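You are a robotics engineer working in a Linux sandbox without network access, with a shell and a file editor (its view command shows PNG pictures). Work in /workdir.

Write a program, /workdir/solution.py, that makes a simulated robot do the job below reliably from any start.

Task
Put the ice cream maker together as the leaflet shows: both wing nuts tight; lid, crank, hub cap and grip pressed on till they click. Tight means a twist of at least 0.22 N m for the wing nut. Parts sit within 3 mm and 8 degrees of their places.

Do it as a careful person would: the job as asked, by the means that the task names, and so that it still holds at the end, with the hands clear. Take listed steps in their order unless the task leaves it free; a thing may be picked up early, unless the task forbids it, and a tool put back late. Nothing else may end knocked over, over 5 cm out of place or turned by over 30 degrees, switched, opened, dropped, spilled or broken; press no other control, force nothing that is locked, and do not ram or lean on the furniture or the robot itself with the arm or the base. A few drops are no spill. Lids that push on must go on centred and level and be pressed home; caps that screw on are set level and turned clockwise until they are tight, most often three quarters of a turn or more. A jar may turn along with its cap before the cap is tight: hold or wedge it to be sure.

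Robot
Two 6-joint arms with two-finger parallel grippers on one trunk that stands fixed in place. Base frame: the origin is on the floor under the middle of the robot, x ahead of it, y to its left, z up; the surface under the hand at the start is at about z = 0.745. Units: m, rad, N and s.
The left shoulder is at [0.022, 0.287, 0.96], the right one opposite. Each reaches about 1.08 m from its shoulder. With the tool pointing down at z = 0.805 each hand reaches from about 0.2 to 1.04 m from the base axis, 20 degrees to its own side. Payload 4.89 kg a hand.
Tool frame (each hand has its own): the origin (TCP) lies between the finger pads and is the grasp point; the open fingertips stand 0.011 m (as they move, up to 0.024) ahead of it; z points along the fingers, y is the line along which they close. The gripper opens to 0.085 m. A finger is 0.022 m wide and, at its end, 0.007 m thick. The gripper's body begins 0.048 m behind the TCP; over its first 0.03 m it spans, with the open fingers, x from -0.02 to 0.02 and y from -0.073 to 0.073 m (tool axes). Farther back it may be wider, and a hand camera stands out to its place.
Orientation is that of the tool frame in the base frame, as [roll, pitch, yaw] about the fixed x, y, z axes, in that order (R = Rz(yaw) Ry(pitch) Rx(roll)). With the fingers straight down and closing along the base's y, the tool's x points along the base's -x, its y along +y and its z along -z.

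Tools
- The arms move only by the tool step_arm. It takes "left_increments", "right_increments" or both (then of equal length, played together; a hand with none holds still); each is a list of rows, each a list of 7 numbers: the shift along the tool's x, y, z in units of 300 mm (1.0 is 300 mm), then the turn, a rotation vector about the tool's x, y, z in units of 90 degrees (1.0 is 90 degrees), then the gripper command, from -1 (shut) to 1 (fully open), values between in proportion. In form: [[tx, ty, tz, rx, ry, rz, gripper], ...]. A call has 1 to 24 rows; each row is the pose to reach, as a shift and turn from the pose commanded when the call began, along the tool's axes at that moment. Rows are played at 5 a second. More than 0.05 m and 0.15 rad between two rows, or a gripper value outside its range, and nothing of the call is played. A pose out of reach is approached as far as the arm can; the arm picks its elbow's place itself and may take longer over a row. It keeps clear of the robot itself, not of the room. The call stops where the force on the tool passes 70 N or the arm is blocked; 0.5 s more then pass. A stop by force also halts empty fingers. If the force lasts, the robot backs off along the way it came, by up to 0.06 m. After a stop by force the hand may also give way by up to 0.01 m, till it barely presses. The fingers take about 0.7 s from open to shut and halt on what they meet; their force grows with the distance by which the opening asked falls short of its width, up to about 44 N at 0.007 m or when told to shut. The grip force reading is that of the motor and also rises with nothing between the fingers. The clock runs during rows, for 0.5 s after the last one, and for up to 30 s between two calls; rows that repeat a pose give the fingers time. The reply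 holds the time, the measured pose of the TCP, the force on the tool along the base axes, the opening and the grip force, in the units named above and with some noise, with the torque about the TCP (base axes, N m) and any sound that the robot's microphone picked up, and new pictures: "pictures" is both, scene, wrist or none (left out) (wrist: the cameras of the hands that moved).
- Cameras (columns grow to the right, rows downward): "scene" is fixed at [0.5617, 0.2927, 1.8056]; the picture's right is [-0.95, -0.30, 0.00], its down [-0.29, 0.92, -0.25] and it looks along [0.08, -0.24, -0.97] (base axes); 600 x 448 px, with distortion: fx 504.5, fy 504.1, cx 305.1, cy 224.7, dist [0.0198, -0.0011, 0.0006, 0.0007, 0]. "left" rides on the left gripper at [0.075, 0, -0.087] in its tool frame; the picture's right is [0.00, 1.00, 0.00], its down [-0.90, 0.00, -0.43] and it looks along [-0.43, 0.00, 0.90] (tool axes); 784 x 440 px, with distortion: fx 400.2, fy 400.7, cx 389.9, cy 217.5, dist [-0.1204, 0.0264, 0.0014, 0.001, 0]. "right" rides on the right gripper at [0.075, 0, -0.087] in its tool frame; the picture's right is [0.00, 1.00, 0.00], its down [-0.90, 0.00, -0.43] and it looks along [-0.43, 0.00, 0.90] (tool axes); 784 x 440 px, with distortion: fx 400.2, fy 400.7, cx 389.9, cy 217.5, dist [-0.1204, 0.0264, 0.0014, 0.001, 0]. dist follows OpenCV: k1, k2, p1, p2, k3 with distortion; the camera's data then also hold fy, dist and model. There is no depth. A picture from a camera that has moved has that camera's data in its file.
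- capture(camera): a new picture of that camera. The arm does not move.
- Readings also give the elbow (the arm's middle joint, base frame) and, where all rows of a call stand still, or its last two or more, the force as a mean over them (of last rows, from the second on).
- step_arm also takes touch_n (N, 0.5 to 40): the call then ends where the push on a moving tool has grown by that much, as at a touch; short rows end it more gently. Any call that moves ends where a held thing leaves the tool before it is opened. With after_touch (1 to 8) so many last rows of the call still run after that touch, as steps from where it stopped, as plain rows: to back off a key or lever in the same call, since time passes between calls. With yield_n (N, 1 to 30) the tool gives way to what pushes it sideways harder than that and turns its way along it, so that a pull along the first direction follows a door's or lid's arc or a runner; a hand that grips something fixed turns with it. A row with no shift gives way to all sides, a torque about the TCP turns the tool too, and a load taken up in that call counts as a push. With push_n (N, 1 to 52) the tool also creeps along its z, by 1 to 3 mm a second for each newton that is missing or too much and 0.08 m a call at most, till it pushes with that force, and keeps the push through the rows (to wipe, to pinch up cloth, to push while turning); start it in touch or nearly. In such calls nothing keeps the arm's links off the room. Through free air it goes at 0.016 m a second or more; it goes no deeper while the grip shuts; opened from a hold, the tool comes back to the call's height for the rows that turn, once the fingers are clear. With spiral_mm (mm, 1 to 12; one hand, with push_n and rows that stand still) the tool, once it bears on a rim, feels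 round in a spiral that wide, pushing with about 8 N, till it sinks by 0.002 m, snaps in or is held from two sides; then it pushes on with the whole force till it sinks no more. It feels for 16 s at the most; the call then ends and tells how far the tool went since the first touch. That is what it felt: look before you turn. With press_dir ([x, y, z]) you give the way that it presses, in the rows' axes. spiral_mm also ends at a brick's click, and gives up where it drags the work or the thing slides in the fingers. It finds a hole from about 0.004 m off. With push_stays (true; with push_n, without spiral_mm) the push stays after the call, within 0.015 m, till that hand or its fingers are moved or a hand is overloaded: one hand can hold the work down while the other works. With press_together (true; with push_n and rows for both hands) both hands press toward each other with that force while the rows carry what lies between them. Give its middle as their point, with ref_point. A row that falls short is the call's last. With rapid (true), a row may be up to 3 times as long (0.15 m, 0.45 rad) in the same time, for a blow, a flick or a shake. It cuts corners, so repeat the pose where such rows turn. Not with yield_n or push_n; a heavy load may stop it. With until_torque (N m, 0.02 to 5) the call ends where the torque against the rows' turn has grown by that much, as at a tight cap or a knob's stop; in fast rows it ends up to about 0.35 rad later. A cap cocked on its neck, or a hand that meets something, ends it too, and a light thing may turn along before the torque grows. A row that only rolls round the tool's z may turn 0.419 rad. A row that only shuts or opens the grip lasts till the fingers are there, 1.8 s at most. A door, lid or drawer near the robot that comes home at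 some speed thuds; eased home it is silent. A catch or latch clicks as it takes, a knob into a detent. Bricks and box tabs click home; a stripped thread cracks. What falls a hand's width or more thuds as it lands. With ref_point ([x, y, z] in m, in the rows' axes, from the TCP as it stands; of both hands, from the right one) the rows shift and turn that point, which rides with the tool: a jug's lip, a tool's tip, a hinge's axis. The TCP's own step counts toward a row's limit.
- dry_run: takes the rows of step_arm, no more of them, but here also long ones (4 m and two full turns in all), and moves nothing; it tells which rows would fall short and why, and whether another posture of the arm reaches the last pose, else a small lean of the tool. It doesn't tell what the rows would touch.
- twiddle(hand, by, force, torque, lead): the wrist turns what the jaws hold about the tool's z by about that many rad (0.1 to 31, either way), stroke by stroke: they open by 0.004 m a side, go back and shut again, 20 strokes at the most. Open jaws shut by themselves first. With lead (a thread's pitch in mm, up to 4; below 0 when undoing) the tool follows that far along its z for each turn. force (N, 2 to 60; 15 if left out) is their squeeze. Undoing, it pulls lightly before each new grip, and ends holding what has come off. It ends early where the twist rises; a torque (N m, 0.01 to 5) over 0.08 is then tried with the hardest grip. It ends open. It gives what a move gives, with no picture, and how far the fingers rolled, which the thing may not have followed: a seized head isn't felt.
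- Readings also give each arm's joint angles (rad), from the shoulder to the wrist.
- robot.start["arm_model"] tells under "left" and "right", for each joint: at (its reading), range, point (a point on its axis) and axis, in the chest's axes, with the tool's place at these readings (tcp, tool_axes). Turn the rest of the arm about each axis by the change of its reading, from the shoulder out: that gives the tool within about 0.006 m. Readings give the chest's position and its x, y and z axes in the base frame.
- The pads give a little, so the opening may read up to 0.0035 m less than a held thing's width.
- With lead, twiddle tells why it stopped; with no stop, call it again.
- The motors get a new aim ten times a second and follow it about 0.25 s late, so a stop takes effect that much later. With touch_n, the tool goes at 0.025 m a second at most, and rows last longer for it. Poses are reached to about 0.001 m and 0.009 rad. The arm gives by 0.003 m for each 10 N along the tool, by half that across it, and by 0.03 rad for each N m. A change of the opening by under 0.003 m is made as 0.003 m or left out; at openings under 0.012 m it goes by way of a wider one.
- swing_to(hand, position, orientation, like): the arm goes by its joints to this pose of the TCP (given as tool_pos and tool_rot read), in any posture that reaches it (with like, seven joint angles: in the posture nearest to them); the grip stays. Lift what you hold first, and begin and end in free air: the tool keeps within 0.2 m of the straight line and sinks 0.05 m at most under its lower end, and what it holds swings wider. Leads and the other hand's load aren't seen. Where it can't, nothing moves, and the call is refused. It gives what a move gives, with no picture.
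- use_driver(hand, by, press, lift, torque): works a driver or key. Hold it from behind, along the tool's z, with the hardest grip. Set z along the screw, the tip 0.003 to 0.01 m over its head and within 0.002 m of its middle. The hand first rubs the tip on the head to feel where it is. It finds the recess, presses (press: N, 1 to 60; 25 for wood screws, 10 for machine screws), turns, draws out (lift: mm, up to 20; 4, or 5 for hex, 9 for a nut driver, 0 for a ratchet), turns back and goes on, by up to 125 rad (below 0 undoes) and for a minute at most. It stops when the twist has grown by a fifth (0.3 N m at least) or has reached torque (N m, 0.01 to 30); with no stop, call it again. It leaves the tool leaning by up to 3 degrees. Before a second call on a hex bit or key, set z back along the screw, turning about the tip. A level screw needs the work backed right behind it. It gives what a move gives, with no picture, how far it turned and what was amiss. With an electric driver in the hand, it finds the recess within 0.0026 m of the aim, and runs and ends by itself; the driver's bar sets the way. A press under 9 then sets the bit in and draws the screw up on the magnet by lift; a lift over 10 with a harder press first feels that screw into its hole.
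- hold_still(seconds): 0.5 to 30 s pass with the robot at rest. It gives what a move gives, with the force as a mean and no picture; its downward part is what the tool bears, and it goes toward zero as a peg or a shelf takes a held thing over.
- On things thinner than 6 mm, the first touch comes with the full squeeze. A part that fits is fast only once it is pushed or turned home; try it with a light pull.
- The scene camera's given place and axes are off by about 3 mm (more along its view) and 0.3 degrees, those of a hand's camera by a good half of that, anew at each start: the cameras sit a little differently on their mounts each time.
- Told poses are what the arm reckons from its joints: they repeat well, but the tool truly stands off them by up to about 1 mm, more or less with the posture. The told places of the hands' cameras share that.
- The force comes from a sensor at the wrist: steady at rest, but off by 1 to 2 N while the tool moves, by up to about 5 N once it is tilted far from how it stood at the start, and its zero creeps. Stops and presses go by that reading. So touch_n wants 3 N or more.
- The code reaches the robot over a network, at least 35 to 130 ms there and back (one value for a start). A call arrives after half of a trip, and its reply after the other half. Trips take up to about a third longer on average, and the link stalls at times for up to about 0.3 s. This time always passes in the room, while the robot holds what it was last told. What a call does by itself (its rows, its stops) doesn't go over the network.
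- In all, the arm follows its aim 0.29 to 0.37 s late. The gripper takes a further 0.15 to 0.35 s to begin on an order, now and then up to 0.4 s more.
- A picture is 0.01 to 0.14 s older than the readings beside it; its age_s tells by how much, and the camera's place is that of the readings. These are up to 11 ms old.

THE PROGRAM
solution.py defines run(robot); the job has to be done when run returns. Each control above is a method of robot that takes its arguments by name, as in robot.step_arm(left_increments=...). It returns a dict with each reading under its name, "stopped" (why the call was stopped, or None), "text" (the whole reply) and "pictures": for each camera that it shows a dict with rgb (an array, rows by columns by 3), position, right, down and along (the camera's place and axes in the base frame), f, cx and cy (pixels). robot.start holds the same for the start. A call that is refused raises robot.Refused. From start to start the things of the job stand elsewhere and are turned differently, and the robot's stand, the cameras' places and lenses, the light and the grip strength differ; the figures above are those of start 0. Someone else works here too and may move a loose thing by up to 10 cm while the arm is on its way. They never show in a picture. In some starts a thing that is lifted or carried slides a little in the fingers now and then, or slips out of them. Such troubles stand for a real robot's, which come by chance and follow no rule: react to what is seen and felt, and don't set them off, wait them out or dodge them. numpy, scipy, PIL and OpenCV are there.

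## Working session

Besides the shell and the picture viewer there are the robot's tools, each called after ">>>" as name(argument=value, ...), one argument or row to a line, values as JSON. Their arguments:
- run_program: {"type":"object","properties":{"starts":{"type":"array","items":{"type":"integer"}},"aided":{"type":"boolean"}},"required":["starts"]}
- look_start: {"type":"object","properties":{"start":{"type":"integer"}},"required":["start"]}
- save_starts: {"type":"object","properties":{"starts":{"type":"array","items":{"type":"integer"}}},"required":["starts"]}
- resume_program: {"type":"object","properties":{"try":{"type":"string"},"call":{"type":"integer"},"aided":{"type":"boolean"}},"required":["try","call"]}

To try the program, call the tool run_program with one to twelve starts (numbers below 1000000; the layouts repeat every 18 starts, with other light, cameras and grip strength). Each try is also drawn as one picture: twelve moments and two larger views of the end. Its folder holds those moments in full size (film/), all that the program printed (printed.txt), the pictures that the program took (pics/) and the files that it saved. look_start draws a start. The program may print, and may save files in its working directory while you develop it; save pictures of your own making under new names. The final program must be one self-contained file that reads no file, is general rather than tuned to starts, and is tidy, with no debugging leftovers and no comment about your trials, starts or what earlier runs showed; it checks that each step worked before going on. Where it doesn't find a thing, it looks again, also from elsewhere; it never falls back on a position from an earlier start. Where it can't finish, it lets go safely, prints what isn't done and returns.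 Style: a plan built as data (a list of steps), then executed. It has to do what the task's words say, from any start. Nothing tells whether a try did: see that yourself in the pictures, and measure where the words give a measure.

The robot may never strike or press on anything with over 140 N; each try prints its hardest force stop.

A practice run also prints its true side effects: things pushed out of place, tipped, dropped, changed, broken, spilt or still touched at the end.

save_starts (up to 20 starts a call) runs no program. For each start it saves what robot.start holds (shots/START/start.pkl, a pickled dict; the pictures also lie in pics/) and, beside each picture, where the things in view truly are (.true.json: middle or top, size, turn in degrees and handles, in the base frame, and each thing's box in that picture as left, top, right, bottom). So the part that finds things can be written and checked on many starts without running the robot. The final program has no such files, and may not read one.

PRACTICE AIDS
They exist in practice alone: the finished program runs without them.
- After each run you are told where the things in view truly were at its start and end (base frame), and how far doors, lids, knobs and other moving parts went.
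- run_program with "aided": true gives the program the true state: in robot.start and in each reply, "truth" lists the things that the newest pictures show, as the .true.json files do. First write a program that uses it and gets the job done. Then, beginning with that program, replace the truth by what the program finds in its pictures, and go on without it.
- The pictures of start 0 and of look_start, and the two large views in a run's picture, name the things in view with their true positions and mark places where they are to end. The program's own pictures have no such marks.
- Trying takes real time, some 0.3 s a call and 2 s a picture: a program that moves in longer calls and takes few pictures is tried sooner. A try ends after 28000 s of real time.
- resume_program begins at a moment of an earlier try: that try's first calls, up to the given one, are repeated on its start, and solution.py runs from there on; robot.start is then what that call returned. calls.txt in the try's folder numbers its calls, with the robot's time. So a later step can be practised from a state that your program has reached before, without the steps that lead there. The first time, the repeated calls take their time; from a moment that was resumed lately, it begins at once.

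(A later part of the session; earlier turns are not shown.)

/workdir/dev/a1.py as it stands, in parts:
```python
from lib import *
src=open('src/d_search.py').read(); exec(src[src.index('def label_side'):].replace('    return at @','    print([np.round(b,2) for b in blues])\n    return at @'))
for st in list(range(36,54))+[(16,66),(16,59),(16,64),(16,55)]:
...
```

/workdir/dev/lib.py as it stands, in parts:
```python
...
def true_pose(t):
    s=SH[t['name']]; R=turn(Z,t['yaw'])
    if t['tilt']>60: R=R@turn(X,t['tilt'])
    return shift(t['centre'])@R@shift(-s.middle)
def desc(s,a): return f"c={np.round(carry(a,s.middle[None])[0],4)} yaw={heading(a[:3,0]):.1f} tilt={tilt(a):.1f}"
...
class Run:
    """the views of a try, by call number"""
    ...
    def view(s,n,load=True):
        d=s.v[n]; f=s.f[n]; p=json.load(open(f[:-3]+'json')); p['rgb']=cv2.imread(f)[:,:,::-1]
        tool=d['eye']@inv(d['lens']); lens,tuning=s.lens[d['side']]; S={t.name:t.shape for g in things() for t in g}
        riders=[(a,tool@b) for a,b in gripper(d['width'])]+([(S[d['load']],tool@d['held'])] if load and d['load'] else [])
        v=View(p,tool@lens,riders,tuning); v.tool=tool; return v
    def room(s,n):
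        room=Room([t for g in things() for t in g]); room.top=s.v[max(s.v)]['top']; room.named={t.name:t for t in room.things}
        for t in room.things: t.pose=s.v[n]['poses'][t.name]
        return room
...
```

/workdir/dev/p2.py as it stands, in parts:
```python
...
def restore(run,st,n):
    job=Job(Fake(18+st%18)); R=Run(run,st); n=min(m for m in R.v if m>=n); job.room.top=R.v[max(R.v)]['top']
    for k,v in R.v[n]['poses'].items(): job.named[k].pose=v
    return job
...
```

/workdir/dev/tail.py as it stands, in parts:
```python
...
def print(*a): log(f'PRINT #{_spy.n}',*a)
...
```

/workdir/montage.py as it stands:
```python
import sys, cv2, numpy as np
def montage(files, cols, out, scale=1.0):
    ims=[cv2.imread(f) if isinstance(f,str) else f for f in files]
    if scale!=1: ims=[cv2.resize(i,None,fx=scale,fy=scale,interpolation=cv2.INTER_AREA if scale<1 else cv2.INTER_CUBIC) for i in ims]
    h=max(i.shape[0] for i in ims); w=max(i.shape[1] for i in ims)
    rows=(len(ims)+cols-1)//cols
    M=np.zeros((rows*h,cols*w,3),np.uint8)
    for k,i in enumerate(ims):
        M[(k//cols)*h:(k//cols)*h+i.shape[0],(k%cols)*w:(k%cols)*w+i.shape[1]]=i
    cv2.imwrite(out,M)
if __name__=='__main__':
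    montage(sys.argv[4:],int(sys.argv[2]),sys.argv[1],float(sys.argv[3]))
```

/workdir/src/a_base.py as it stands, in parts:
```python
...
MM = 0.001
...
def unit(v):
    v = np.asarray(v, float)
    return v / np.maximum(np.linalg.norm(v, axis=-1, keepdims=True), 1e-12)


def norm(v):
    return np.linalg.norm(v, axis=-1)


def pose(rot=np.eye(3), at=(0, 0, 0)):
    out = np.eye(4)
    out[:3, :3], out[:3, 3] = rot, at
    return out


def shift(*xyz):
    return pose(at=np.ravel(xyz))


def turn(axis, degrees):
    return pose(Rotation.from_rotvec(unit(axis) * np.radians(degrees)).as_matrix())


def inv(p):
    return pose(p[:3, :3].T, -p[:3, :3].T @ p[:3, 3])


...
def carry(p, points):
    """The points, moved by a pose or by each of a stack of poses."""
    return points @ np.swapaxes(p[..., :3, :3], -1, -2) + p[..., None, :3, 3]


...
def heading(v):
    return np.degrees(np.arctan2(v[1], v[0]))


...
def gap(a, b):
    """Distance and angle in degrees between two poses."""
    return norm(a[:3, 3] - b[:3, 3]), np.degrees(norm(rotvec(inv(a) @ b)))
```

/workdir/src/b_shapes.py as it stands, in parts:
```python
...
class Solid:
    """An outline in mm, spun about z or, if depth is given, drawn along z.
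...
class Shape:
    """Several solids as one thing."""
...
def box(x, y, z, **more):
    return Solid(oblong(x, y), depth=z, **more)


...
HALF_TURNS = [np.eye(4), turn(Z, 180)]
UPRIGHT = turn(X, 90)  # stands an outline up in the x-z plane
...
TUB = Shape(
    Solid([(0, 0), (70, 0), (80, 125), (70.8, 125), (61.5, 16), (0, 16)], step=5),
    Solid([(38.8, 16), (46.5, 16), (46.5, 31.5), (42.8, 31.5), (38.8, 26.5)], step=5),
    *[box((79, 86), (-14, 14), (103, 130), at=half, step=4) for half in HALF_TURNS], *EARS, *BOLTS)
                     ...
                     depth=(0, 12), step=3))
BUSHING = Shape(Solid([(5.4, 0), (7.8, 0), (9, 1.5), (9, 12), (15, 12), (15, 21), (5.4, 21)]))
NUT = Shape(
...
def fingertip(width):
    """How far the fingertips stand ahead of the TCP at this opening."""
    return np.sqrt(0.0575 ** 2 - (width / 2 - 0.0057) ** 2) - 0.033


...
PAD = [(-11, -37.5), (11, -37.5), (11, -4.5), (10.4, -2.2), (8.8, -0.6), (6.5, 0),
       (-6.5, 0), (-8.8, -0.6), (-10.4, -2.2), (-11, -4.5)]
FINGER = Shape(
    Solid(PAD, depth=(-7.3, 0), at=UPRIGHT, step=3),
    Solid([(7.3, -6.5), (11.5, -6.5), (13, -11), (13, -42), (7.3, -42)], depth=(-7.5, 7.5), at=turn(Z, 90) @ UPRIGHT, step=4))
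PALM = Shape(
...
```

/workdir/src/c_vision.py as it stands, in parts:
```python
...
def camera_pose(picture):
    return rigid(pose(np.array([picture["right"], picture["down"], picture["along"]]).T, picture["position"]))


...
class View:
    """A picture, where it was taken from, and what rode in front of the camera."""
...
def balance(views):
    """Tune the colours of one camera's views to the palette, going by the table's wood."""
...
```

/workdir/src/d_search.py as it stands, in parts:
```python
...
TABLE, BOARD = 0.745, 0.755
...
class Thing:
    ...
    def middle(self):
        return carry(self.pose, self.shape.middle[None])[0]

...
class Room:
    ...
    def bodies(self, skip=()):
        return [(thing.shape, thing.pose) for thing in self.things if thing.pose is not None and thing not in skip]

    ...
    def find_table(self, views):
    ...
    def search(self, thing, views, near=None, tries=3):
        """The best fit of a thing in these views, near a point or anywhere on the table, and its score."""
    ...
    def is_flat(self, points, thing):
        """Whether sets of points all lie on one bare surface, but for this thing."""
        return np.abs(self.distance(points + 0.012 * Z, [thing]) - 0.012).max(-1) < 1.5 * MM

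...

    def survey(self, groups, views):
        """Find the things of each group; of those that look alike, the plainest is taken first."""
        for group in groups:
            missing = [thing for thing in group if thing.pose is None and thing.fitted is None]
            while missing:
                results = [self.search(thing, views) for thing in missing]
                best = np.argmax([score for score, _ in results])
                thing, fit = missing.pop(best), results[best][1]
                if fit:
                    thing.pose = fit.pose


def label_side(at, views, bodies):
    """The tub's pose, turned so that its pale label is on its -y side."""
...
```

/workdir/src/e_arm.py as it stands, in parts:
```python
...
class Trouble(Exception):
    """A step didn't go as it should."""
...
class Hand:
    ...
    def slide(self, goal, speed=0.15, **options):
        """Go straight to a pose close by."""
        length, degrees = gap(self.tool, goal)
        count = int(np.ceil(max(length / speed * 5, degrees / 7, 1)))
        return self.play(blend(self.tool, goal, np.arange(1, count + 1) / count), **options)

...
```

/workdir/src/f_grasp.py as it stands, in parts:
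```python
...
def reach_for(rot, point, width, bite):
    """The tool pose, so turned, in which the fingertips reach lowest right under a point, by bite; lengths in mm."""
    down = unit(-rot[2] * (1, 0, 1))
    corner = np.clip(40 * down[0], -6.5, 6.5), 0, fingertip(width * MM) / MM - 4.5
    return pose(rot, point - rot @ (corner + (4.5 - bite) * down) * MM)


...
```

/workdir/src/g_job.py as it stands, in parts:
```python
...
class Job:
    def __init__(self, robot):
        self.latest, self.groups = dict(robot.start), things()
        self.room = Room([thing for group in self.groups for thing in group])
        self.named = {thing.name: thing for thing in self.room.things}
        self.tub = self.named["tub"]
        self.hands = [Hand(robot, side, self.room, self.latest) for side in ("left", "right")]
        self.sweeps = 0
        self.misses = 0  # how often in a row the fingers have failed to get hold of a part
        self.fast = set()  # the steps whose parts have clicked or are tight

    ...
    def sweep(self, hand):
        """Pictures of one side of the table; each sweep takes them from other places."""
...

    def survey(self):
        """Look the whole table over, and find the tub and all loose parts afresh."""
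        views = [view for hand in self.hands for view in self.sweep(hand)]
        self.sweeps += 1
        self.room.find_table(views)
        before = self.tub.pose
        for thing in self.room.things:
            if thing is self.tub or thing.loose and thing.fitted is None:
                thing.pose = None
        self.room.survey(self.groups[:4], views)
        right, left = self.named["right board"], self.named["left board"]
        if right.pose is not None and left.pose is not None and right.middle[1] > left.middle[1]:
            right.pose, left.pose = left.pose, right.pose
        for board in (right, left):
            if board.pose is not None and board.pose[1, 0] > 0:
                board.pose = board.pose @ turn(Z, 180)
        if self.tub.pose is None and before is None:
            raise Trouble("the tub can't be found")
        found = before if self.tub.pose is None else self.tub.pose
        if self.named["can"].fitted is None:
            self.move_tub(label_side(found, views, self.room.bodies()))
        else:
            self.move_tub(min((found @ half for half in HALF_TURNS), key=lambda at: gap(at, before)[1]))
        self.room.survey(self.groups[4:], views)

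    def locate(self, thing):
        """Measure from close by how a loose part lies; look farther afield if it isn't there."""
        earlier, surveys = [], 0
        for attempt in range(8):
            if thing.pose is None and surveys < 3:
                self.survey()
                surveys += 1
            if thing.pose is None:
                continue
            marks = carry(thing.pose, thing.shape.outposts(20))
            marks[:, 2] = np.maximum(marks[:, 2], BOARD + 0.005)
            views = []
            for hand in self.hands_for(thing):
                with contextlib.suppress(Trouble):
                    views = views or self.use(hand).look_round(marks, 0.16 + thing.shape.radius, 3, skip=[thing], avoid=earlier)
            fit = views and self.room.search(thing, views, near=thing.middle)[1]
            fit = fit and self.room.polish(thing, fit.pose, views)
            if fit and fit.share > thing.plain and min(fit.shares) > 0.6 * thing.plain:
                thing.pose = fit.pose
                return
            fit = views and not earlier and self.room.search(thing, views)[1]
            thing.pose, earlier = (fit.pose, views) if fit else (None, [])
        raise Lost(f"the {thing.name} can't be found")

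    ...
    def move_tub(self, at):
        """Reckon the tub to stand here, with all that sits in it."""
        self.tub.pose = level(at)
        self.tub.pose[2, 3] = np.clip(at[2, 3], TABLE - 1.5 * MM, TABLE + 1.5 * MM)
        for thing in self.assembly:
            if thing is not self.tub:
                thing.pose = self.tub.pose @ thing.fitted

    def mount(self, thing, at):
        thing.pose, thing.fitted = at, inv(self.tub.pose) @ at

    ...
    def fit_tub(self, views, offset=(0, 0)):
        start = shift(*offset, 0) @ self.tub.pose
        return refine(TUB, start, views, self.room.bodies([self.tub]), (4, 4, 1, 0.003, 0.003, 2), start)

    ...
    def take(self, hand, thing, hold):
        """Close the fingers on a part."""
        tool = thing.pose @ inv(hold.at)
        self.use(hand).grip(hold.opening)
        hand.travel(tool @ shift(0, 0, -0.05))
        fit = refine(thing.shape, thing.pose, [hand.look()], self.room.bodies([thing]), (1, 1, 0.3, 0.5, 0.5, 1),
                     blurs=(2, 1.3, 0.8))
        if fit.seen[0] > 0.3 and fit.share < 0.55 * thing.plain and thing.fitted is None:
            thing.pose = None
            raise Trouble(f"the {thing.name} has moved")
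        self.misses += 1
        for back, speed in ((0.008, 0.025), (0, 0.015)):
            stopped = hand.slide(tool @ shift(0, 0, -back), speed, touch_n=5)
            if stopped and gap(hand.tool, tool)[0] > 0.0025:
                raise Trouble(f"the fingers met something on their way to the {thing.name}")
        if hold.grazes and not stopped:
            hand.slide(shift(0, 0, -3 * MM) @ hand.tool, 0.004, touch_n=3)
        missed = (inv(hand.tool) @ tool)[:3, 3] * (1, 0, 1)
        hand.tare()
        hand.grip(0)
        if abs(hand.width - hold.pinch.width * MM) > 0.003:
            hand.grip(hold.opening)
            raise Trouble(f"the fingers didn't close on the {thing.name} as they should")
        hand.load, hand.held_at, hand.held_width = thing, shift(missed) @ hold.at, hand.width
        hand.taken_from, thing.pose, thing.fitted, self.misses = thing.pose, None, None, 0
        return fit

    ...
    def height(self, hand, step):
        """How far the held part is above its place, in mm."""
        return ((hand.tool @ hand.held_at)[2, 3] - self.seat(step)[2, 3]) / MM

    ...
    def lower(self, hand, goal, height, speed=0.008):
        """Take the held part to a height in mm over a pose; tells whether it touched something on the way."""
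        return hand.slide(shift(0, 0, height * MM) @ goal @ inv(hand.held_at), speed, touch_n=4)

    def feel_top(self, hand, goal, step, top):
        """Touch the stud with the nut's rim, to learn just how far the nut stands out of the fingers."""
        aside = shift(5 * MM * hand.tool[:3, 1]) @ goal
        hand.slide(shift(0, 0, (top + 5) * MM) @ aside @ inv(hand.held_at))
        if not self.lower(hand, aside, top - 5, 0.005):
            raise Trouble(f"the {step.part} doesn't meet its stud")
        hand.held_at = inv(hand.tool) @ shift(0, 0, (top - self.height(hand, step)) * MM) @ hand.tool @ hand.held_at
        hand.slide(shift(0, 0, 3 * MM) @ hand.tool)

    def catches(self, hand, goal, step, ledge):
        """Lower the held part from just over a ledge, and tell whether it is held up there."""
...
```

```bash
cd /workdir && cat dev/tail.py dev/par.sh dev/p1.py dev/p2.py dev/lib.py dev/fake.py
```

```text
# ================= development logging
import pickle, traceback, time
np.set_printoptions(precision=1, suppress=True, linewidth=200)
_log=open('log.txt','w'); _print=print
def log(*a): _log.write(' '.join(map(str,a))+'\n'); _log.flush()
def print(*a): log(f'PRINT #{_spy.n}',*a)
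_TN={'tub':'ice cream maker tub','can':'cream can','dasher':'dasher','bridge':'freezer bridge','bushing':'shaft bushing','lid':'cream can lid','first wing nut':'wing nut','second wing nut':'wing nut','crank':'freezer crank','hub cap':'hub cap','grip':'crank grip'}
_all={}
class Spy:
    def __init__(s,r): s.r=r; s.start=r.start; s.Refused=r.Refused; s.truth=[]; s.n=0; s.t=0; s.pics=[]
    def __getattr__(s,name):
        def call(**k):
            s.n+=1; r=getattr(s.r,name)(**k)
            if name=='capture':
                if r.get('truth'):
                    s.truth=r['truth']
                    for q in s.truth: _all[q['name'],tuple(np.round(q['centre'][:2],2)) if q['name']=='wing nut' else 0]=q
                return r
            s.t=r['time_s']; h=k.get('hand') or ('left' if 'left_increments' in k else 'right')
            opts={a:b for a,b in k.items() if 'increments' not in a and a!='press_dir'}
            extra={a[:28]:str(b)[:90] for a,b in r.items() if not a.startswith(('left_','right_','chest','stopped')) and a not in('text','pictures','time_s','truth') and 'joints allow' not in a}
            rows=k.get(h+'_increments',[])
            if opts or extra or r['stopped'] or len(rows)==1:
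                log(f"   #{s.n} t={s.t} {h[0]} n={len(rows)} p={np.array(r[h+'_tool_pos'])*1000} F={r[h+'_ft_force']} Mz={r[h+'_ft_torque'][2]} w={r[h+'_gripper_width']*1000:.1f}",opts or '',(r['stopped'] or '')[14:70].split(': ')[-1],extra or '')
            return r
        return call
def _err(name,shape,at):
    ts=[t for t in _spy.truth if t['name']==_TN.get(name)]
    if at is None: return 'none'
    c=carry(at,shape.middle[None])[0]; out=f"c={c*1000} yaw={heading(at[:3,0]):.0f} tilt={tilt(at):.1f}"
    if ts:
        t=min(ts,key=lambda t:norm(c-t['centre'])); out+=f" ERR={(c-t['centre'])*1000} true yaw={t['yaw']} tilt={t['tilt']}"
    return out
def _fit(f): return f"share={f.share:.2f} {np.array(f.shares)*100} seen={np.array(f.seen)*100}" if f else 'nofit'
def _wrap(cls,name,after=None,before=None):
    f=getattr(cls,name)
    def g(self,*a,**k):
        pre=before(self,*a,**k) if before else None
        r=f(self,*a,**k)
        if after: after(self,r,pre,*a,**k)
        return r
    setattr(cls,name,g)
def _sv(j):
    out=[]
    for t in j.room.things:
        ts=[q for q in _all.values() if q['name']==_TN.get(t.name)]
        if t.fitted is None and t.name in _TN: out.append(t.name.split()[-1]+':'+('NONE' if t.pose is None else '?' if not ts else f"{min(norm(t.middle-q['centre']) for q in ts)*1000:.0f}"))
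    return ' '.join(out)+f" tub={j.tub.middle*1000} yaw={heading(j.tub.pose[:3,0]):.0f} true={[q['yaw'] for q in _all.values() if 'tub' in q['name']]} boards={[(j.named[k].middle[:2]*100).round().tolist() for k in ('right board','left board') if j.named[k].pose is not None]}"
_wrap(Job,'survey',lambda j,r,p:log(f'survey #{_spy.n} t={_spy.t}',_sv(j)))
_wrap(Room,'polish',lambda j,r,p,t,at,v:log(f' polish #{_spy.n}',t.name,_fit(r),_err(t.name,t.shape,r.pose)))
_wrap(Job,'sight',lambda j,r,p,st,v:log(f' sight #{_spy.n}',st.host,_fit(r),'moved',(j.seat(st)[:3,3]-p[:3,3])*1000,_err(st.host,j.named[st.host].shape,j.named[st.host].pose)),lambda j,st,v:j.seat(st))
_wrap(Job,'fit_tub',lambda j,r,p,v,*a:a or log(f' tub #{_spy.n}',_fit(r),'moved',(r.pose-j.tub.pose)[:3,3]*1000,f"{heading(r.pose[:3,0])-heading(j.tub.pose[:3,0]):.2f}"))
def _g(j,r,p,h,hold,v):
    got=inv(v.eye@inv(h.lens.eye))@r.pose; pin=np.array([hold.pinch.at])*MM
    log(f' gauge #{_spy.n}',_fit(r),'shift',(carry(got,pin)-carry(p,pin))[0]*1000,'turn',np.degrees(rotvec(got@inv(p))),'SLID' if h.held_at is not p else '',_err(h.load.name,h.load.shape,h.tool@h.held_at))
_wrap(Job,'gauge',_g,lambda j,h,*a,**k:h.held_at)
_wrap(Job,'take',lambda j,r,p,h,t,hold:log(f' took #{_spy.n}',_fit(r),f'w={h.width*1000:.1f}'),lambda j,h,t,hold:log(f' take #{_spy.n}',h.side,t.name,hold.pinch.at,f'open={hold.opening*1000:.0f} cost={hold.cost:.1f} lean {180-tilt(t.pose@inv(hold.at)):.0f}->{180-tilt(hold.goal@inv(hold.at)):.0f} tilt {tilt(t.pose):.0f}->{tilt(hold.goal):.0f}',hold.goal[:3,3]*1000))
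_wrap(Job,'drag',lambda j,r,p,t:log(f' dragged #{_spy.n}',t.name,t.middle*1000),lambda j,t:log(f' drag #{_spy.n}',t.name,t.middle*1000))
_wrap(Job,'fit',None,lambda j,st:log(f'STEP {st.part} t={_spy.t} #{_spy.n}'))
_wrap(Job,'pass_ledge',lambda j,r,p,h,g,st,l:log(f' ledge #{_spy.n} {l} calls={_spy.n-p} off={(r-g)[:2,3]*1000} h={j.height(h,st):.1f}'),lambda *a:_spy.n)
_wrap(Job,'catches',lambda j,r,p,h,g,st,l:(r or st.guide is CAN) and log(f' catch #{_spy.n} {r} h={j.height(h,st):.1f} aim={(g-j.seat(st))[:2,3]*1000} foot={(h.tool@h.held_at-j.seat(st))[:2,3]*1000} contact={h.contact[:2]*1000} F={h.force}'))
_wrap(Job,'feel_top',lambda j,r,p,h,*a:log(f' felt #{_spy.n}',(h.held_at-p)[:3,3]*1000),lambda j,h,*a:h.held_at)
_wrap(Job,'insert',lambda j,r,p,h,g,st:log(f' inserted #{_spy.n} h={j.height(h,st):.1f}'))
for _n in ('lay','click','screw'): _wrap(Job,_n,lambda j,r,p,h,st:log(f' finished #{_spy.n} h={j.height(h,st):.1f} sounds={h.sounds}'))
_wrap(Job,'stroke',lambda j,r,p,h,**k:log(f' stroke #{_spy.n} p={(h.tool@h.held_at)[:3,3]*1000} M={h.resistance:.2f} F={h.force} w={h.width*1000:.1f} {r}'))
_tw=[]
_wrap(Hand,'twist',lambda h,r,p,d,*a,**k:_tw.append(round(float(h.resistance),2)) if d==3 else None)
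_wrap(Job,'tighten',lambda j,r,p,h:log(f' tighten #{_spy.n} {_tw} {r}'),lambda *a:_tw.clear())
_wrap(Job,'examine',lambda j,r,p,st,v:log(f' examine #{_spy.n}',_fit(r),'off',(r.pose[:3,3]-j.seat(st)[:3,3])*1000,_err(st.part,j.named[st.part].shape,r.pose)))
_views=[]
def _seen(h,v,p): _views.append(dict(n=_spy.n,side=h.side,eye=v.eye,tool=h.tool,width=h.width,tuning=v.tuning,lens=h.lens.eye,load=h.load and h.load.name,held=h.held_at,truth=_spy.truth,poses={t.name:t.pose for t in h.room.things},top=h.room.top))
_wrap(Hand,'look',_seen)
_run=run
def run(robot):
    global _spy
    _spy=Spy(robot); t0=time.time()
    try: _run(_spy)
    except Exception: log(traceback.format_exc()); _print(traceback.format_exc()[-400:])
    finally: log('END t',_spy.t,'real',round(time.time()-t0)); pickle.dump(_views,open('views.pkl','wb'))
#!/bin/bash
export OMP_NUM_THREADS=1 OPENBLAS_NUM_THREADS=1
(python $1 18 19 20 21 22 23 24 25 26 > /tmp/o1 2>&1 &  python $1 27 28 29 30 31 32 33 34 35 > /tmp/o2 2>&1; wait); cat /tmp/o1 /tmp/o2
"""run every step offline from the poses seen earlier, with a stand-in robot"""
from fake import *
NM={'ice cream maker leaflet':'leaflet','ice cream maker tub':'tub','second ice cream maker parts board':'right board','first ice cream maker parts board':'left board','freezer bridge':'bridge','dasher':'dasher','cream can lid':'lid','cream can':'can','freezer crank':'crank','shaft bushing':'bushing','hub cap':'hub cap','crank grip':'grip','wing nut':'first wing nut','wing nut 2':'second wing nut'}
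import types
def F1(at): return types.SimpleNamespace(pose=at,share=1,shares=[1],seen=[1])
def setup(st):
    job=Job(Fake(st)); cache=f'/workdir/data/setup{st}.pkl'
    if not os.path.exists(cache):
        d=dataset(st+18); vs=survey_views(d,False); balance(vs[:6]); balance(vs[6:]); job.room.find_table(vs)
        P=pickle.load(open(f'/workdir/data/poses{st+18}.pkl','rb')); P.update(pickle.load(open(f'/workdir/data/close{st}.pkl','rb')))
        for k,v in P.items(): job.named[NM[k]].pose=v
        for k in ('right board','left board'): job.named[k].pose=true_pose(d['truth'][[a for a,b in NM.items() if b==k][0]])
        t=job.tub; t.pose=label_side(t.pose,vs,job.room.bodies())
        pickle.dump((job.room.top,{k:t.pose for k,t in job.named.items()}),open(cache,'wb'))
    job.room.top,P=pickle.load(open(cache,'rb'))
    for k,v in P.items(): job.named[k].pose=v
    return job
def rig(job,out):
    job.locate=lambda thing:None
    job.gauge=lambda *a,**k:None
    job.fit_tub=lambda v,*a:F1(job.tub.pose); job.sight=lambda *a:None; job.feel_top=lambda *a:None
    job.examine=lambda step,v:F1(job.seat(step))
    def take(hand,thing,hold):
        out.append(f"{hand.side[0]}{thing.name.split()[-1][:3]}({tilt(thing.pose):.0f}>{tilt(hold.goal):.0f} L{180-tilt(thing.pose@inv(hold.at)):.0f}>{180-tilt(hold.goal@inv(hold.at)):.0f} o{hold.opening*1000-hold.pinch.width:.0f} c{hold.cost:.0f})" if hold.cost>6.5 or tilt(thing.pose)>25 and thing.shape is not GRIP else '.')
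        job.robot_width(hold.pinch.width*MM); Job.take(job,hand,thing,hold)
    job.take=take
    def drag(thing):
        p=thing.pose[:3,3]; Job.drag(job,thing); out.append(f'drag{np.round((thing.pose[:3,3]-p)[:2]*1000)}')
    job.drag=drag
    r=job.hands[0].robot
    def rw(w): r.least=w
    job.robot_width=rw
    def regrip(hand,at):
        r.least=0.043; Job.regrip(job,hand,at); r.strokes+=1
    job.regrip=regrip
    def stroke(hand,**k):
        Job.stroke(job,hand,**k); job.tighten(hand); return r.strokes%3==2 and not setattr(r,'strokes',0)
    job.stroke=stroke
    def set_down(hand,goal,hold=None):
        hand.travel(shift(0,0,0.025)@goal@inv(hand.held_at)); hand.slide(goal@inv(hand.held_at)); hand.let_go()
    job.set_down=set_down
if __name__=='__main__':
  import lib
  lib.refine=lambda shape,at,*a,**k: F1(at)
  for st in map(int,sys.argv[1:]):
    job=setup(st); out=[]; t0=time.time(); rig(job,out)
    for step in PLAN:
        thing=job.named[step.part]
        try: job.fit(step)
        except Trouble as e:
            out.append(f'!!{step.part}: {e}'); job.recover(step); job.mount(thing,job.seat(step))
    print(st%18,f"{time.time()-t0:.0f}s t={job.latest['time_s']:.0f}",' '.join(out))
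from p1 import *
def restore(run,st,n):
    job=Job(Fake(18+st%18)); R=Run(run,st); n=min(m for m in R.v if m>=n); job.room.top=R.v[max(R.v)]['top']
    for k,v in R.v[n]['poses'].items(): job.named[k].pose=v
    return job
if __name__=='__main__':
    job=restore(20,56,217); step=PLAN[5]; th=job.named[step.part]; print(desc(NUT,th.pose), desc(TUB,job.tub.pose))
    for hand in job.hands:
        for hold in holds(th.pinches[0],(0,)):
            tool=th.pose@inv(hold.at)
            goals=np.array([job.seat(step)@turn(Z,s) for s in range(0,360,45)]); tools=goals@inv(hold.at)
            print(hand.side,strain(hand,tool[None]),room_to_take(hand,th,hold),hand.clearance([tool],0.004,[th]),strain(hand,tools).round(1),(hand.clearance(shift(0,0,0.004)@tools,0.016,[th])*1000).round(1))
"""load the program's modules into one namespace, plus tools for looking at fits"""
import sys,pickle,glob,json,time,os
sys.path.insert(0,'/workdir')
for _f in sorted(glob.glob('/workdir/src/[a-z]_*.py')): exec(compile(open(_f).read(),_f,'exec'))
from montage import montage
np.set_printoptions(precision=4,suppress=True,linewidth=170)
def eye_of(p):
    U,_,V=np.linalg.svd(np.array([p['right'],p['down'],p['along']]).T); return pose(U@V,p['position'])
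def view_of(p,w=0.085,hand=True):
    e=eye_of(p); T=e@inv(CAMERA)
    return View(p,e,[(s,T@a) for s,a in gripper(w)] if hand else [])
def overlay(view,items,size=500,bodies=(),pad=1.25,centre=None,rad=None):
    s,a=items[0]; c=carry(a,s.middle[None]) if centre is None else np.array([centre]); px=view.project(c)[0]
    r=(s.radius if rad is None else rad)*pad*view.focal[0]/max(0.03,((c[0]-view.eye[:3,3])@view.eye[:3,2])); k=size/2/r
    M=np.array([[k,0,size/2-k*px[0]],[0,k,size/2-k*px[1]]])
    im=cv2.warpAffine(np.uint8(view.rgb[:,:,::-1]),M,(size,size),flags=cv2.INTER_CUBIC)
    for (s,a),col in zip(items,[(0,255,0),(255,0,255),(255,255,0)]*5):
        C=Contour(s,a,view,bodies,most=400)
        for p in C.pixels:
            q=M@np.r_[p,1]; cv2.circle(im,(int(q[0]*16),int(q[1]*16)),14,col,-1,cv2.LINE_AA,4)
    return im[::-1,::-1].copy()
SH={'ice cream maker tub':TUB,'cream can':CAN,'dasher':DASHER,'freezer bridge':BRIDGE,'shaft bushing':BUSHING,'cream can lid':LID,'wing nut':NUT,'freezer crank':CRANK,'hub cap':CAP,'crank grip':GRIP,'second ice cream maker parts board':RAIL_BOARD,'first ice cream maker parts board':PEG_BOARD,'ice cream maker leaflet':LEAFLET}
def true_pose(t):
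    s=SH[t['name']]; R=turn(Z,t['yaw'])
    if t['tilt']>60: R=R@turn(X,t['tilt'])
    return shift(t['centre'])@R@shift(-s.middle)
def desc(s,a): return f"c={np.round(carry(a,s.middle[None])[0],4)} yaw={heading(a[:3,0]):.1f} tilt={tilt(a):.1f}"
def dview(p,eye,w=0.085):
    T=eye_of(p)@inv(CAMERA)
    return View(p,eye,[(s,T@a) for s,a in gripper(w)])
def dataset(st): return pickle.load(open(f'/workdir/data/{st}.pkl','rb'))
def survey_views(d,scene=True):
    vs=[dview(p,e) for h in('left','right') for p,e in d['survey'][h]]
    return vs+([View(d['scene'],eye_of(d['scene']))] if scene else [])
class Run:
    """the views of a try, by call number"""
    def __init__(s,run,st):
        s.dir=glob.glob(f'/workdir/runs/{int(run):03d}_start{st}')[0]; s.v={d['n']:d for d in pickle.load(open(s.dir+'/views.pkl','rb'))}
        s.f=dict(zip(sorted(s.v),sorted([f for f in glob.glob(s.dir+'/pics/*.png') if '/000_' not in f and 'scene' not in f],key=lambda f:int(os.path.basename(f).split('_')[0]))))
        s.lens={d['side']:(d['lens'],d['tuning']) for d in s.v.values()}
    def view(s,n,load=True):
        d=s.v[n]; f=s.f[n]; p=json.load(open(f[:-3]+'json')); p['rgb']=cv2.imread(f)[:,:,::-1]
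        tool=d['eye']@inv(d['lens']); lens,tuning=s.lens[d['side']]; S={t.name:t.shape for g in things() for t in g}
        riders=[(a,tool@b) for a,b in gripper(d['width'])]+([(S[d['load']],tool@d['held'])] if load and d['load'] else [])
        v=View(p,tool@lens,riders,tuning); v.tool=tool; return v
    def room(s,n):
        room=Room([t for g in things() for t in g]); room.top=s.v[max(s.v)]['top']; room.named={t.name:t for t in room.things}
        for t in room.things: t.pose=s.v[n]['poses'][t.name]
        return room
    def upto(s,n,k=3): return [s.view(m) for m in [m for m in sorted(s.v) if m<=n][-k:]]
"""a stand-in robot that only follows the rows, to try the planning offline"""
from lib import *
class Fake:
    class Refused(Exception): pass
    def __init__(s,st):
        s.start=pickle.load(open(f'/workdir/shots/{st}/start.pkl','rb'))
        s.start['truth']=[t for f in glob.glob(f'/workdir/shots/{st}/pics/*.true.json') for t in json.load(open(f))['things']]
        s.r={k:v for k,v in s.start.items() if k not in('pictures','truth')}; s.calls=0; s.least=0; s.strokes=0; s.r['stopped']=None; s.r['heard']='snap'
    def T(s,h): return pose(Rotation.from_euler('xyz',s.r[h+'_tool_rot']).as_matrix(),s.r[h+'_tool_pos'])
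    def step_arm(s,**k):
        for h in('left','right'):
            rows=k.get(h+'_increments')
            if rows:
                assert len(rows)<=24; T=s.T(h); prev=np.eye(4)
                for r in rows:
                    D=pose(Rotation.from_rotvec(np.array(r[3:6])*np.pi/2).as_matrix(),np.array(r[:3])*0.3)
                    d,a=gap(prev,D); assert d<0.05 and a<(24 if not np.any(r[:5]) else 8.59),(d,a); prev=D
                T=T@D; s.r[h+'_tool_pos']=T[:3,3]; s.r[h+'_tool_rot']=Rotation.from_matrix(T[:3,:3]).as_euler('xyz')
                s.r[h+'_gripper_width']=max(s.least,(rows[-1][6]+1)*0.0425)
                s.r['time_s']=round(s.r['time_s']+0.2*len(rows)+0.6,1); s.calls+=1
        return dict(s.r)
    def capture(s,camera):
        p=dict(s.start['pictures'][camera])
        if camera!='scene':
            e=s.T(camera)@CAMERA; p.update(position=e[:3,3],right=e[:3,0],down=e[:3,1],along=e[:3,2])
        return {'pictures':{camera:p}}
```

```bash
cd /workdir && cat dev/lf.py; ls runs | tail -30; free -m; nproc; df -h /workdir | tail -1
```

```text
from lib import *
def cases():
    for st in range(18,36):
        d=dataset(st+18); vs=survey_views(d,False); balance(vs[:6]); balance(vs[6:])
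        yield st+18,vs,d['truth'].get('ice cream maker leaflet'),None
    for d in sorted(glob.glob('/workdir/runs/02[01]_start*')):
        if os.path.exists(d+'/views.pkl'):
            R=Run(d.split('/')[-1][:3],d.split('start')[-1]); T=[t for v in R.v.values() for t in v['truth'] if 'leaflet' in t['name']]
            yield int(d.split('start')[-1]),[R.view(n) for n in sorted(R.v)[:12]],T[0] if T else None,d
017_start64
018_start55
018_start57
018_start59
018_start64
018_start66
018_start71
019_start55
019_start56
019_start59
019_start64
019_start66
019_start71
020_start55
020_start56
020_start59
020_start66
020_start71
021_start72
021_start74
021_start75
021_start76
021_start78
021_start79
021_start80
021_start81
021_start83
021_start85
021_start86
021_start88
               total        used        free      shared  buff/cache   available
Mem:            3984         311        3453          13         446        3672
Swap:              0           0           0
2
/dev/vda        252G  5.9G   76G   8% /
```

```bash
cd /workdir && cp -r src /tmp/src_021 && python - <<'EOF'
import re
def sub(f,a,b):
    s=open(f).read(); assert s.count(a)==1,(f,a,s.count(a)); open(f,'w').write(s.replace(a,b))
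# sharp fingers
sub('src/b_shapes.py','''    Solid(PAD, depth=(-7.3, 0), at=UPRIGHT, step=3),
''','''    box((-11, 11), (0, 7.3), (-37.5, 0), step=3),
''')
sub('src/f_grasp.py','''    """The tool pose, so turned, in which the fingertips reach lowest right under a point, by bite; lengths in mm."""
    down = unit(-rot[2] * (1, 0, 1))
    corner = np.clip(40 * down[0], -6.5, 6.5), 0, fingertip(width * MM) / MM - 4.5
    return pose(rot, point - rot @ (corner + (4.5 - bite) * down) * MM)
''','''    """The tool pose, so turned, in which the lowest corner of the pads reaches past a point by bite; lengths in mm."""
    aside, _, along = unit(-rot[2] * (1, 0, 1))
    inset = min(11, max(bite, 1) / (2 * abs(aside) + 1e-9))
    spot = np.copysign(11 - inset, aside), 0, fingertip(width * MM) / MM - (bite - inset * abs(aside)) / along
    return pose(rot, point - rot @ spot * MM)
''')
sub('src/g_job.py','''        if hold.grazes and not stopped:
            hand.slide(shift(0, 0, -3 * MM) @ hand.tool, 0.004, touch_n=3)
''','''        if hold.grazes:
            growth = fingertip(hold.pinch.width * MM) - fingertip(hold.opening)
            if not stopped:
                hand.slide(shift(0, 0, -3 * MM) @ hand.tool @ shift(0, 0, growth), 0.004, touch_n=3)
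            hand.slide(hand.tool @ shift(0, 0, -growth))
''')
sub('src/d_search.py','- 0.012).max(-1) < 1.5 * MM','- 0.012).max(-1) < 3 * MM')
sub('src/g_job.py','''            hand.slide(shift(0, 0, 3 * MM) @ hand.tool)
        raise Trouble(f"the {step.part} won't go into its place")''','''            hand.slide(shift(0, 0, 3 * MM) @ hand.tool)
            self.lower(hand, aim, self.height(hand, step), 0.025)
        raise Trouble(f"the {step.part} won't go into its place")''')
EOF
cat > dev/bd.py <<'EOF'
"""boards: error of the survey's pose at the corners, and after refining from close views"""
from lib import *
TN={'right board':'second ice cream maker parts board','left board':'first ice cream maker parts board'}
def err(sh,a,t,p):
    # offset of the board at point p (level)
    if abs((heading(a[:3,0])-heading(t[:3,0])+180)%360-180)>90: t=t@turn(Z,180)
    return np.round((carry(a@inv(t),p[None])[0]-p)*1000,1)
for run,st in [(21,85),(21,74),(21,72),(21,78),(21,86),(21,83),(21,80)]:
    R=Run(run,st); T={t['name']:t for v in R.v.values() for t in v['truth']}
    ns=sorted(R.v); room=R.room(ns[13])
    for k in TN:
        b=room.named[k]; t=true_pose(T[TN[k]])
        print(st,k,desc(b.shape,b.pose),'| true',T[TN[k]]['centre'],T[TN[k]]['yaw'],T[TN[k]].get('size'))
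EOF
cd dev && python bd.py
```

```text
85 right board c=[ 0.7211 -0.29    0.756 ] yaw=-90.0 tilt=0.1 | true [0.721, -0.29, 0.759] -90.0 [0.27, 0.28, 0.028]
85 left board c=[0.6916 0.2784 0.7548] yaw=-84.0 tilt=0.2 | true [0.691, 0.278, 0.756] -84.0 [0.27, 0.28, 0.023]
74 right board c=[ 0.7452 -0.2879  0.7574] yaw=-91.9 tilt=0.2 | true [0.745, -0.289, 0.759] -92.0 [0.27, 0.28, 0.028]
74 left board c=[0.7704 0.2899 0.755 ] yaw=-90.1 tilt=0.7 | true [0.77, 0.29, 0.756] -90.0 [0.27, 0.28, 0.023]
72 right board c=[ 0.7162 -0.2746  0.7579] yaw=-90.3 tilt=0.1 | true [0.716, -0.275, 0.759] -91.0 [0.27, 0.28, 0.028]
72 left board c=[0.7399 0.2789 0.7544] yaw=-89.4 tilt=0.6 | true [0.741, 0.28, 0.756] -90.0 [0.27, 0.28, 0.023]
78 right board c=[ 0.7198 -0.2901  0.7572] yaw=-90.2 tilt=0.2 | true [0.72, -0.29, 0.759] -90.0 [0.27, 0.28, 0.028]
78 left board c=[0.7128 0.2958 0.7545] yaw=-85.6 tilt=0.1 | true [0.713, 0.295, 0.756] -85.0 [0.27, 0.28, 0.023]
86 right board c=[ 0.6727 -0.3     0.7564] yaw=-92.8 tilt=0.3 | true [0.673, -0.301, 0.759] -93.0 [0.27, 0.28, 0.028]
86 left board c=[0.6779 0.2967 0.7545] yaw=-93.3 tilt=0.4 | true [0.678, 0.297, 0.756] -93.0 [0.27, 0.28, 0.023]
83 right board c=[ 0.7699 -0.2424  0.7578] yaw=-89.7 tilt=0.2 | true [0.77, -0.24, 0.759] -90.0 [0.27, 0.28, 0.028]
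83 left board c=[0.7993 0.3265 0.7544] yaw=-87.3 tilt=0.2 | true [0.801, 0.327, 0.756] -87.0 [0.27, 0.28, 0.023]
80 right board c=[ 0.7194 -0.2388  0.7572] yaw=-90.1 tilt=0.1 | true [0.72, -0.24, 0.759] -90.0 [0.27, 0.28, 0.028]
80 left board c=[0.7319 0.3736 0.7549] yaw=-77.5 tilt=0.2 | true [0.731, 0.374, 0.756] -77.0 [0.27, 0.28, 0.023]
```

```bash
cd /workdir && python - <<'EOF'
def sub(f,a,b):
    s=open(f).read(); assert s.count(a)==1,(f,a,s.count(a)); open(f,'w').write(s.replace(a,b))
s=open('src/g_job.py').read()
a=s.index('    def survey(self):'); b=s.index('    def locate(self, thing):')
s=s[:a]+'''    def find_tub(self, views):
        """Measure the tub where it stood; if it isn't there, seek it all over the table."""
        before = self.tub.pose
        fit = before is not None and self.fit_tub(views)
        if not fit or fit.share < 0.4:
            for thing in self.assembly:
                thing.pose = None
            shape = TUB if self.named["bridge"].fitted is None else SPANNED_TUB
            fit = self.room.search(replace(self.tub, shape=shape), views)[1]
        if not fit and before is None:
            raise Trouble("the tub can't be found")
        self.move_tub(fit.pose if fit else before)
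        if self.named["can"].fitted is None:
            self.move_tub(label_side(self.tub.pose, views, self.room.bodies([self.tub])))
        else:
            self.move_tub(min((self.tub.pose @ half for half in HALF_TURNS), key=lambda at: gap(at, before)[1]))

    def find_boards(self, views):
        """Find the two boards; each has its pegs on the same side of it."""
        boards = [self.named["right board"], self.named["left board"]]
        self.room.survey([[board] for board in boards], views)
        found = [board.pose for board in boards]
        if all(at is not None for at in found):
            found.sort(key=lambda at: at[1, 3])
        for board, at in zip(boards, found):
            if at is not None:
                board.pose = shift(*at[:2, 3], TABLE) @ turn(Z, heading(at[:3, 0]) % 180 - 180)

    def survey(self):
        """Look the whole table over, and find the tub and all loose parts afresh."""
        views = [view for hand in self.hands for view in self.sweep(hand)]
        self.sweeps += 1
        self.room.find_table(views)
        for thing in self.room.things:
            if thing.loose and thing.fitted is None:
                thing.pose = None
        self.room.survey([[self.named["leaflet"]]], [*views, self.overview])
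        self.find_tub(views)
        self.find_boards(views)
        self.room.survey([group for group in self.groups if group[0].loose], views, tries=min(3 * self.sweeps, 9))

'''+s[b:]
open('src/g_job.py','w').write(s)
sub('src/g_job.py','''        self.sweeps = 0
''','''        scene = robot.start["pictures"]["scene"]
        self.overview = View(scene, camera_pose(scene))
        balance([self.overview])
        self.sweeps = 0
''')
sub('src/d_search.py','def survey(self, groups, views):','def survey(self, groups, views, tries=3):')
sub('src/d_search.py','results = [self.search(thing, views) for','results = [self.search(thing, views, tries=tries) for')
sub('src/b_shapes.py','''BUSHING = Shape(''','''SPANNED_TUB = Shape(*TUB.solids, box((-108, 108), (-17, 17), (140, 152), step=3))
BUSHING = Shape(''')
EOF
grep -n "survey #" runs/02[01]_start*/log.txt | awk -F: '{print $1,$3}' | cut -c1-60 | awk '$3!="#24"' | head -30
grep -E "PRINT|survey" runs/021_start75/log.txt | cut -c1-250
```

```text
runs/020_start55/log.txt survey #26 t=31.9 tub
runs/020_start55/log.txt survey #221 t=398.5 tub
runs/020_start55/log.txt survey #269 t=488.3 tub
runs/020_start56/log.txt survey #26 t=30.0 tub
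runs/020_start59/log.txt survey #26 t=30.7 tub
runs/020_start59/log.txt survey #147 t=263.0 tub
runs/020_start66/log.txt survey #26 t=32.9 tub
runs/020_start71/log.txt survey #26 t=30.4 tub
runs/020_start71/log.txt survey #100 t=179.6 tub
runs/020_start71/log.txt survey #141 t=279.2 tub
runs/020_start71/log.txt survey #596 t=1174.4 tub
runs/021_start72/log.txt survey #26 t=38.8 tub
runs/021_start74/log.txt survey #26 t=35.5 tub
runs/021_start74/log.txt survey #464 t=891.5 tub
runs/021_start75/log.txt survey #26 t=38.9 tub
runs/021_start75/log.txt survey #567 t=1107.2 tub
runs/021_start75/log.txt survey #627 t=1202.2 tub
runs/021_start76/log.txt survey #26 t=36.9 tub
runs/021_start76/log.txt survey #137 t=244.9 tub
runs/021_start76/log.txt survey #316 t=604.8 tub
runs/021_start78/log.txt survey #26 t=28.8 tub
runs/021_start80/log.txt survey #26 t=28.2 tub
runs/021_start80/log.txt survey #76 t=127.7 tub
runs/021_start80/log.txt survey #108 t=199.5 tub
runs/021_start80/log.txt survey #134 t=258.7 tub
runs/021_start83/log.txt survey #26 t=27.9 tub
runs/021_start83/log.txt survey #86 t=144.7 tub
runs/021_start83/log.txt survey #112 t=203.1 tub
runs/021_start83/log.txt survey #138 t=261.6 tub
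runs/021_start85/log.txt survey #26 t=27.5 tub
survey #26 t=38.9 tub:2 bridge:3 crank:3 dasher:1 lid:1 can:2 bushing:2 cap:3 grip:3 nut:2 nut:3 tub=[689.9 -51.9 825.2] yaw=-90 true=[-90.0] boards=[[64.0, -34.0], [67.0, 22.0]]
PRINT #538 hub cap: the hub cap slipped out of the fingers
survey #567 t=1107.2 tub:2 cap:3 grip:3 tub=[688.8 -51.1 826.3] yaw=180 true=[-92.0] boards=[[64.0, -34.0], [67.0, 22.0]]
survey #627 t=1202.2 tub:2 cap:3 grip:2 tub=[701.  -67.3 825.3] yaw=142 true=[-43.0] boards=[[64.0, -34.0], [67.0, 22.0]]
PRINT #719 grip: the grip didn't click
PRINT #739 grip: the fingers didn't close on the grip as they should
PRINT #759 grip: the fingers didn't close on the grip as they should
PRINT #779 grip: the fingers didn't close on the grip as they should
PRINT #799 grip: the fingers didn't close on the grip as they should
PRINT #803 Not done: grip
```

```bash
cd /workdir && cat > dev/rs.py <<'EOF'
"""re-surveys of earlier tries: is the tub found, also when it was reckoned elsewhere"""
from p2 import *
for run,st,n in [(20,55,221),(20,55,269),(20,59,147),(20,71,100),(20,71,596),(21,74,464),(21,75,567),(21,75,627),(21,76,137),(21,76,316),(21,83,86),(21,72,26)]:
    R=Run(run,st); ns=[m for m in sorted(R.v) if m<=n][-12:]; views=[R.view(m) for m in ns]
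    T=[t for m in ns for t in R.v[m]['truth'] if t['name'].endswith('tub')][-1]
    out=[]
    for off in (np.eye(4),shift(0.03,0.05,0)):
        job=restore(run,st,ns[0])
        if job.tub.pose is not None:
            for t in job.room.things:
                if t.loose and t.pose is not None:
                    if norm(t.pose[:2,3]-job.tub.pose[:2,3])<0.1 and t.middle[2]>0.8: job.mount(t,t.pose)
                    else: t.pose=None
            job.move_tub(off@job.tub.pose@turn(Z,20*(off[0,3]>0)))
            s0=job.fit_tub(views).share
        else: s0=0
        t0=time.time(); job.find_tub(views)
        out.append(f"first={s0:.2f} err={np.round((job.tub.middle-T['centre'])*1000,1)} yaw={heading(job.tub.pose[:3,0]):.0f} {time.time()-t0:.0f}s")
    print(st,n,len(job.assembly),'true',T['yaw'],*out)
EOF
cd dev && python rs.py
```

```text
55 221 5 true -30.0 first=0.48 err=[-0.5  0.   0.8] yaw=-30 1s first=0.08 err=[-0.1 -0.4 -0. ] yaw=-30 4s
55 269 5 true -30.0 first=0.51 err=[-0.7  0.   0.8] yaw=-30 1s first=0.11 err=[-0.4  0.   0.6] yaw=-30 3s
59 147 3 true 170.0 first=0.57 err=[-0.1  0.5 -0.1] yaw=170 1s first=0.11 err=[ 0.1  0.6 -0.1] yaw=170 4s
71 100 2 true -88.0 first=0.56 err=[-0.9  0.5  0.3] yaw=-88 1s first=0.09 err=[-0.6  0.5  0.3] yaw=-88 3s
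71 596 7 true -90.0 first=0.56 err=[-0.4 -0.4  0.4] yaw=-90 1s first=0.08 err=[ 0.2 -0.7  0.3] yaw=-90 3s
74 464 6 true -111.0 first=0.49 err=[-0.4  0.4  2. ] yaw=-111 1s first=0.09 err=[ 0.4 -0.7  1.3] yaw=-111 3s
75 567 9 true -92.0 first=0.48 err=[-1.2 -0.9  0.4] yaw=-92 1s first=0.06 err=[-1.1 -0.9  0.2] yaw=-91 2s
75 627 9 true -43.0 first=0.14 err=[-1.1 -1.5  0.5] yaw=137 3s first=0.08 err=[-1.1 -1.5  0.5] yaw=137 3s
76 137 3 true -93.0 first=0.44 err=[-3.7  1.   2. ] yaw=-93 1s first=0.07 err=[-2.8  1.2  2. ] yaw=-93 3s
76 316 4 true -93.0 first=0.40 err=[-1.1 -0.2 -1. ] yaw=-93 1s first=0.10 err=[-1.9 -2.9  2. ] yaw=-93 3s
83 86 2 true -98.0 first=0.59 err=[-0.1 -0.1 -0.1] yaw=-98 1s first=0.10 err=[ 0.1 -0.4 -0.1] yaw=-98 3s
72 26 1 true 178.0 first=0.00 err=[-0.9  0.1  1. ] yaw=178 2s first=0.00 err=[-0.9  0.1  1. ] yaw=178 2s
```

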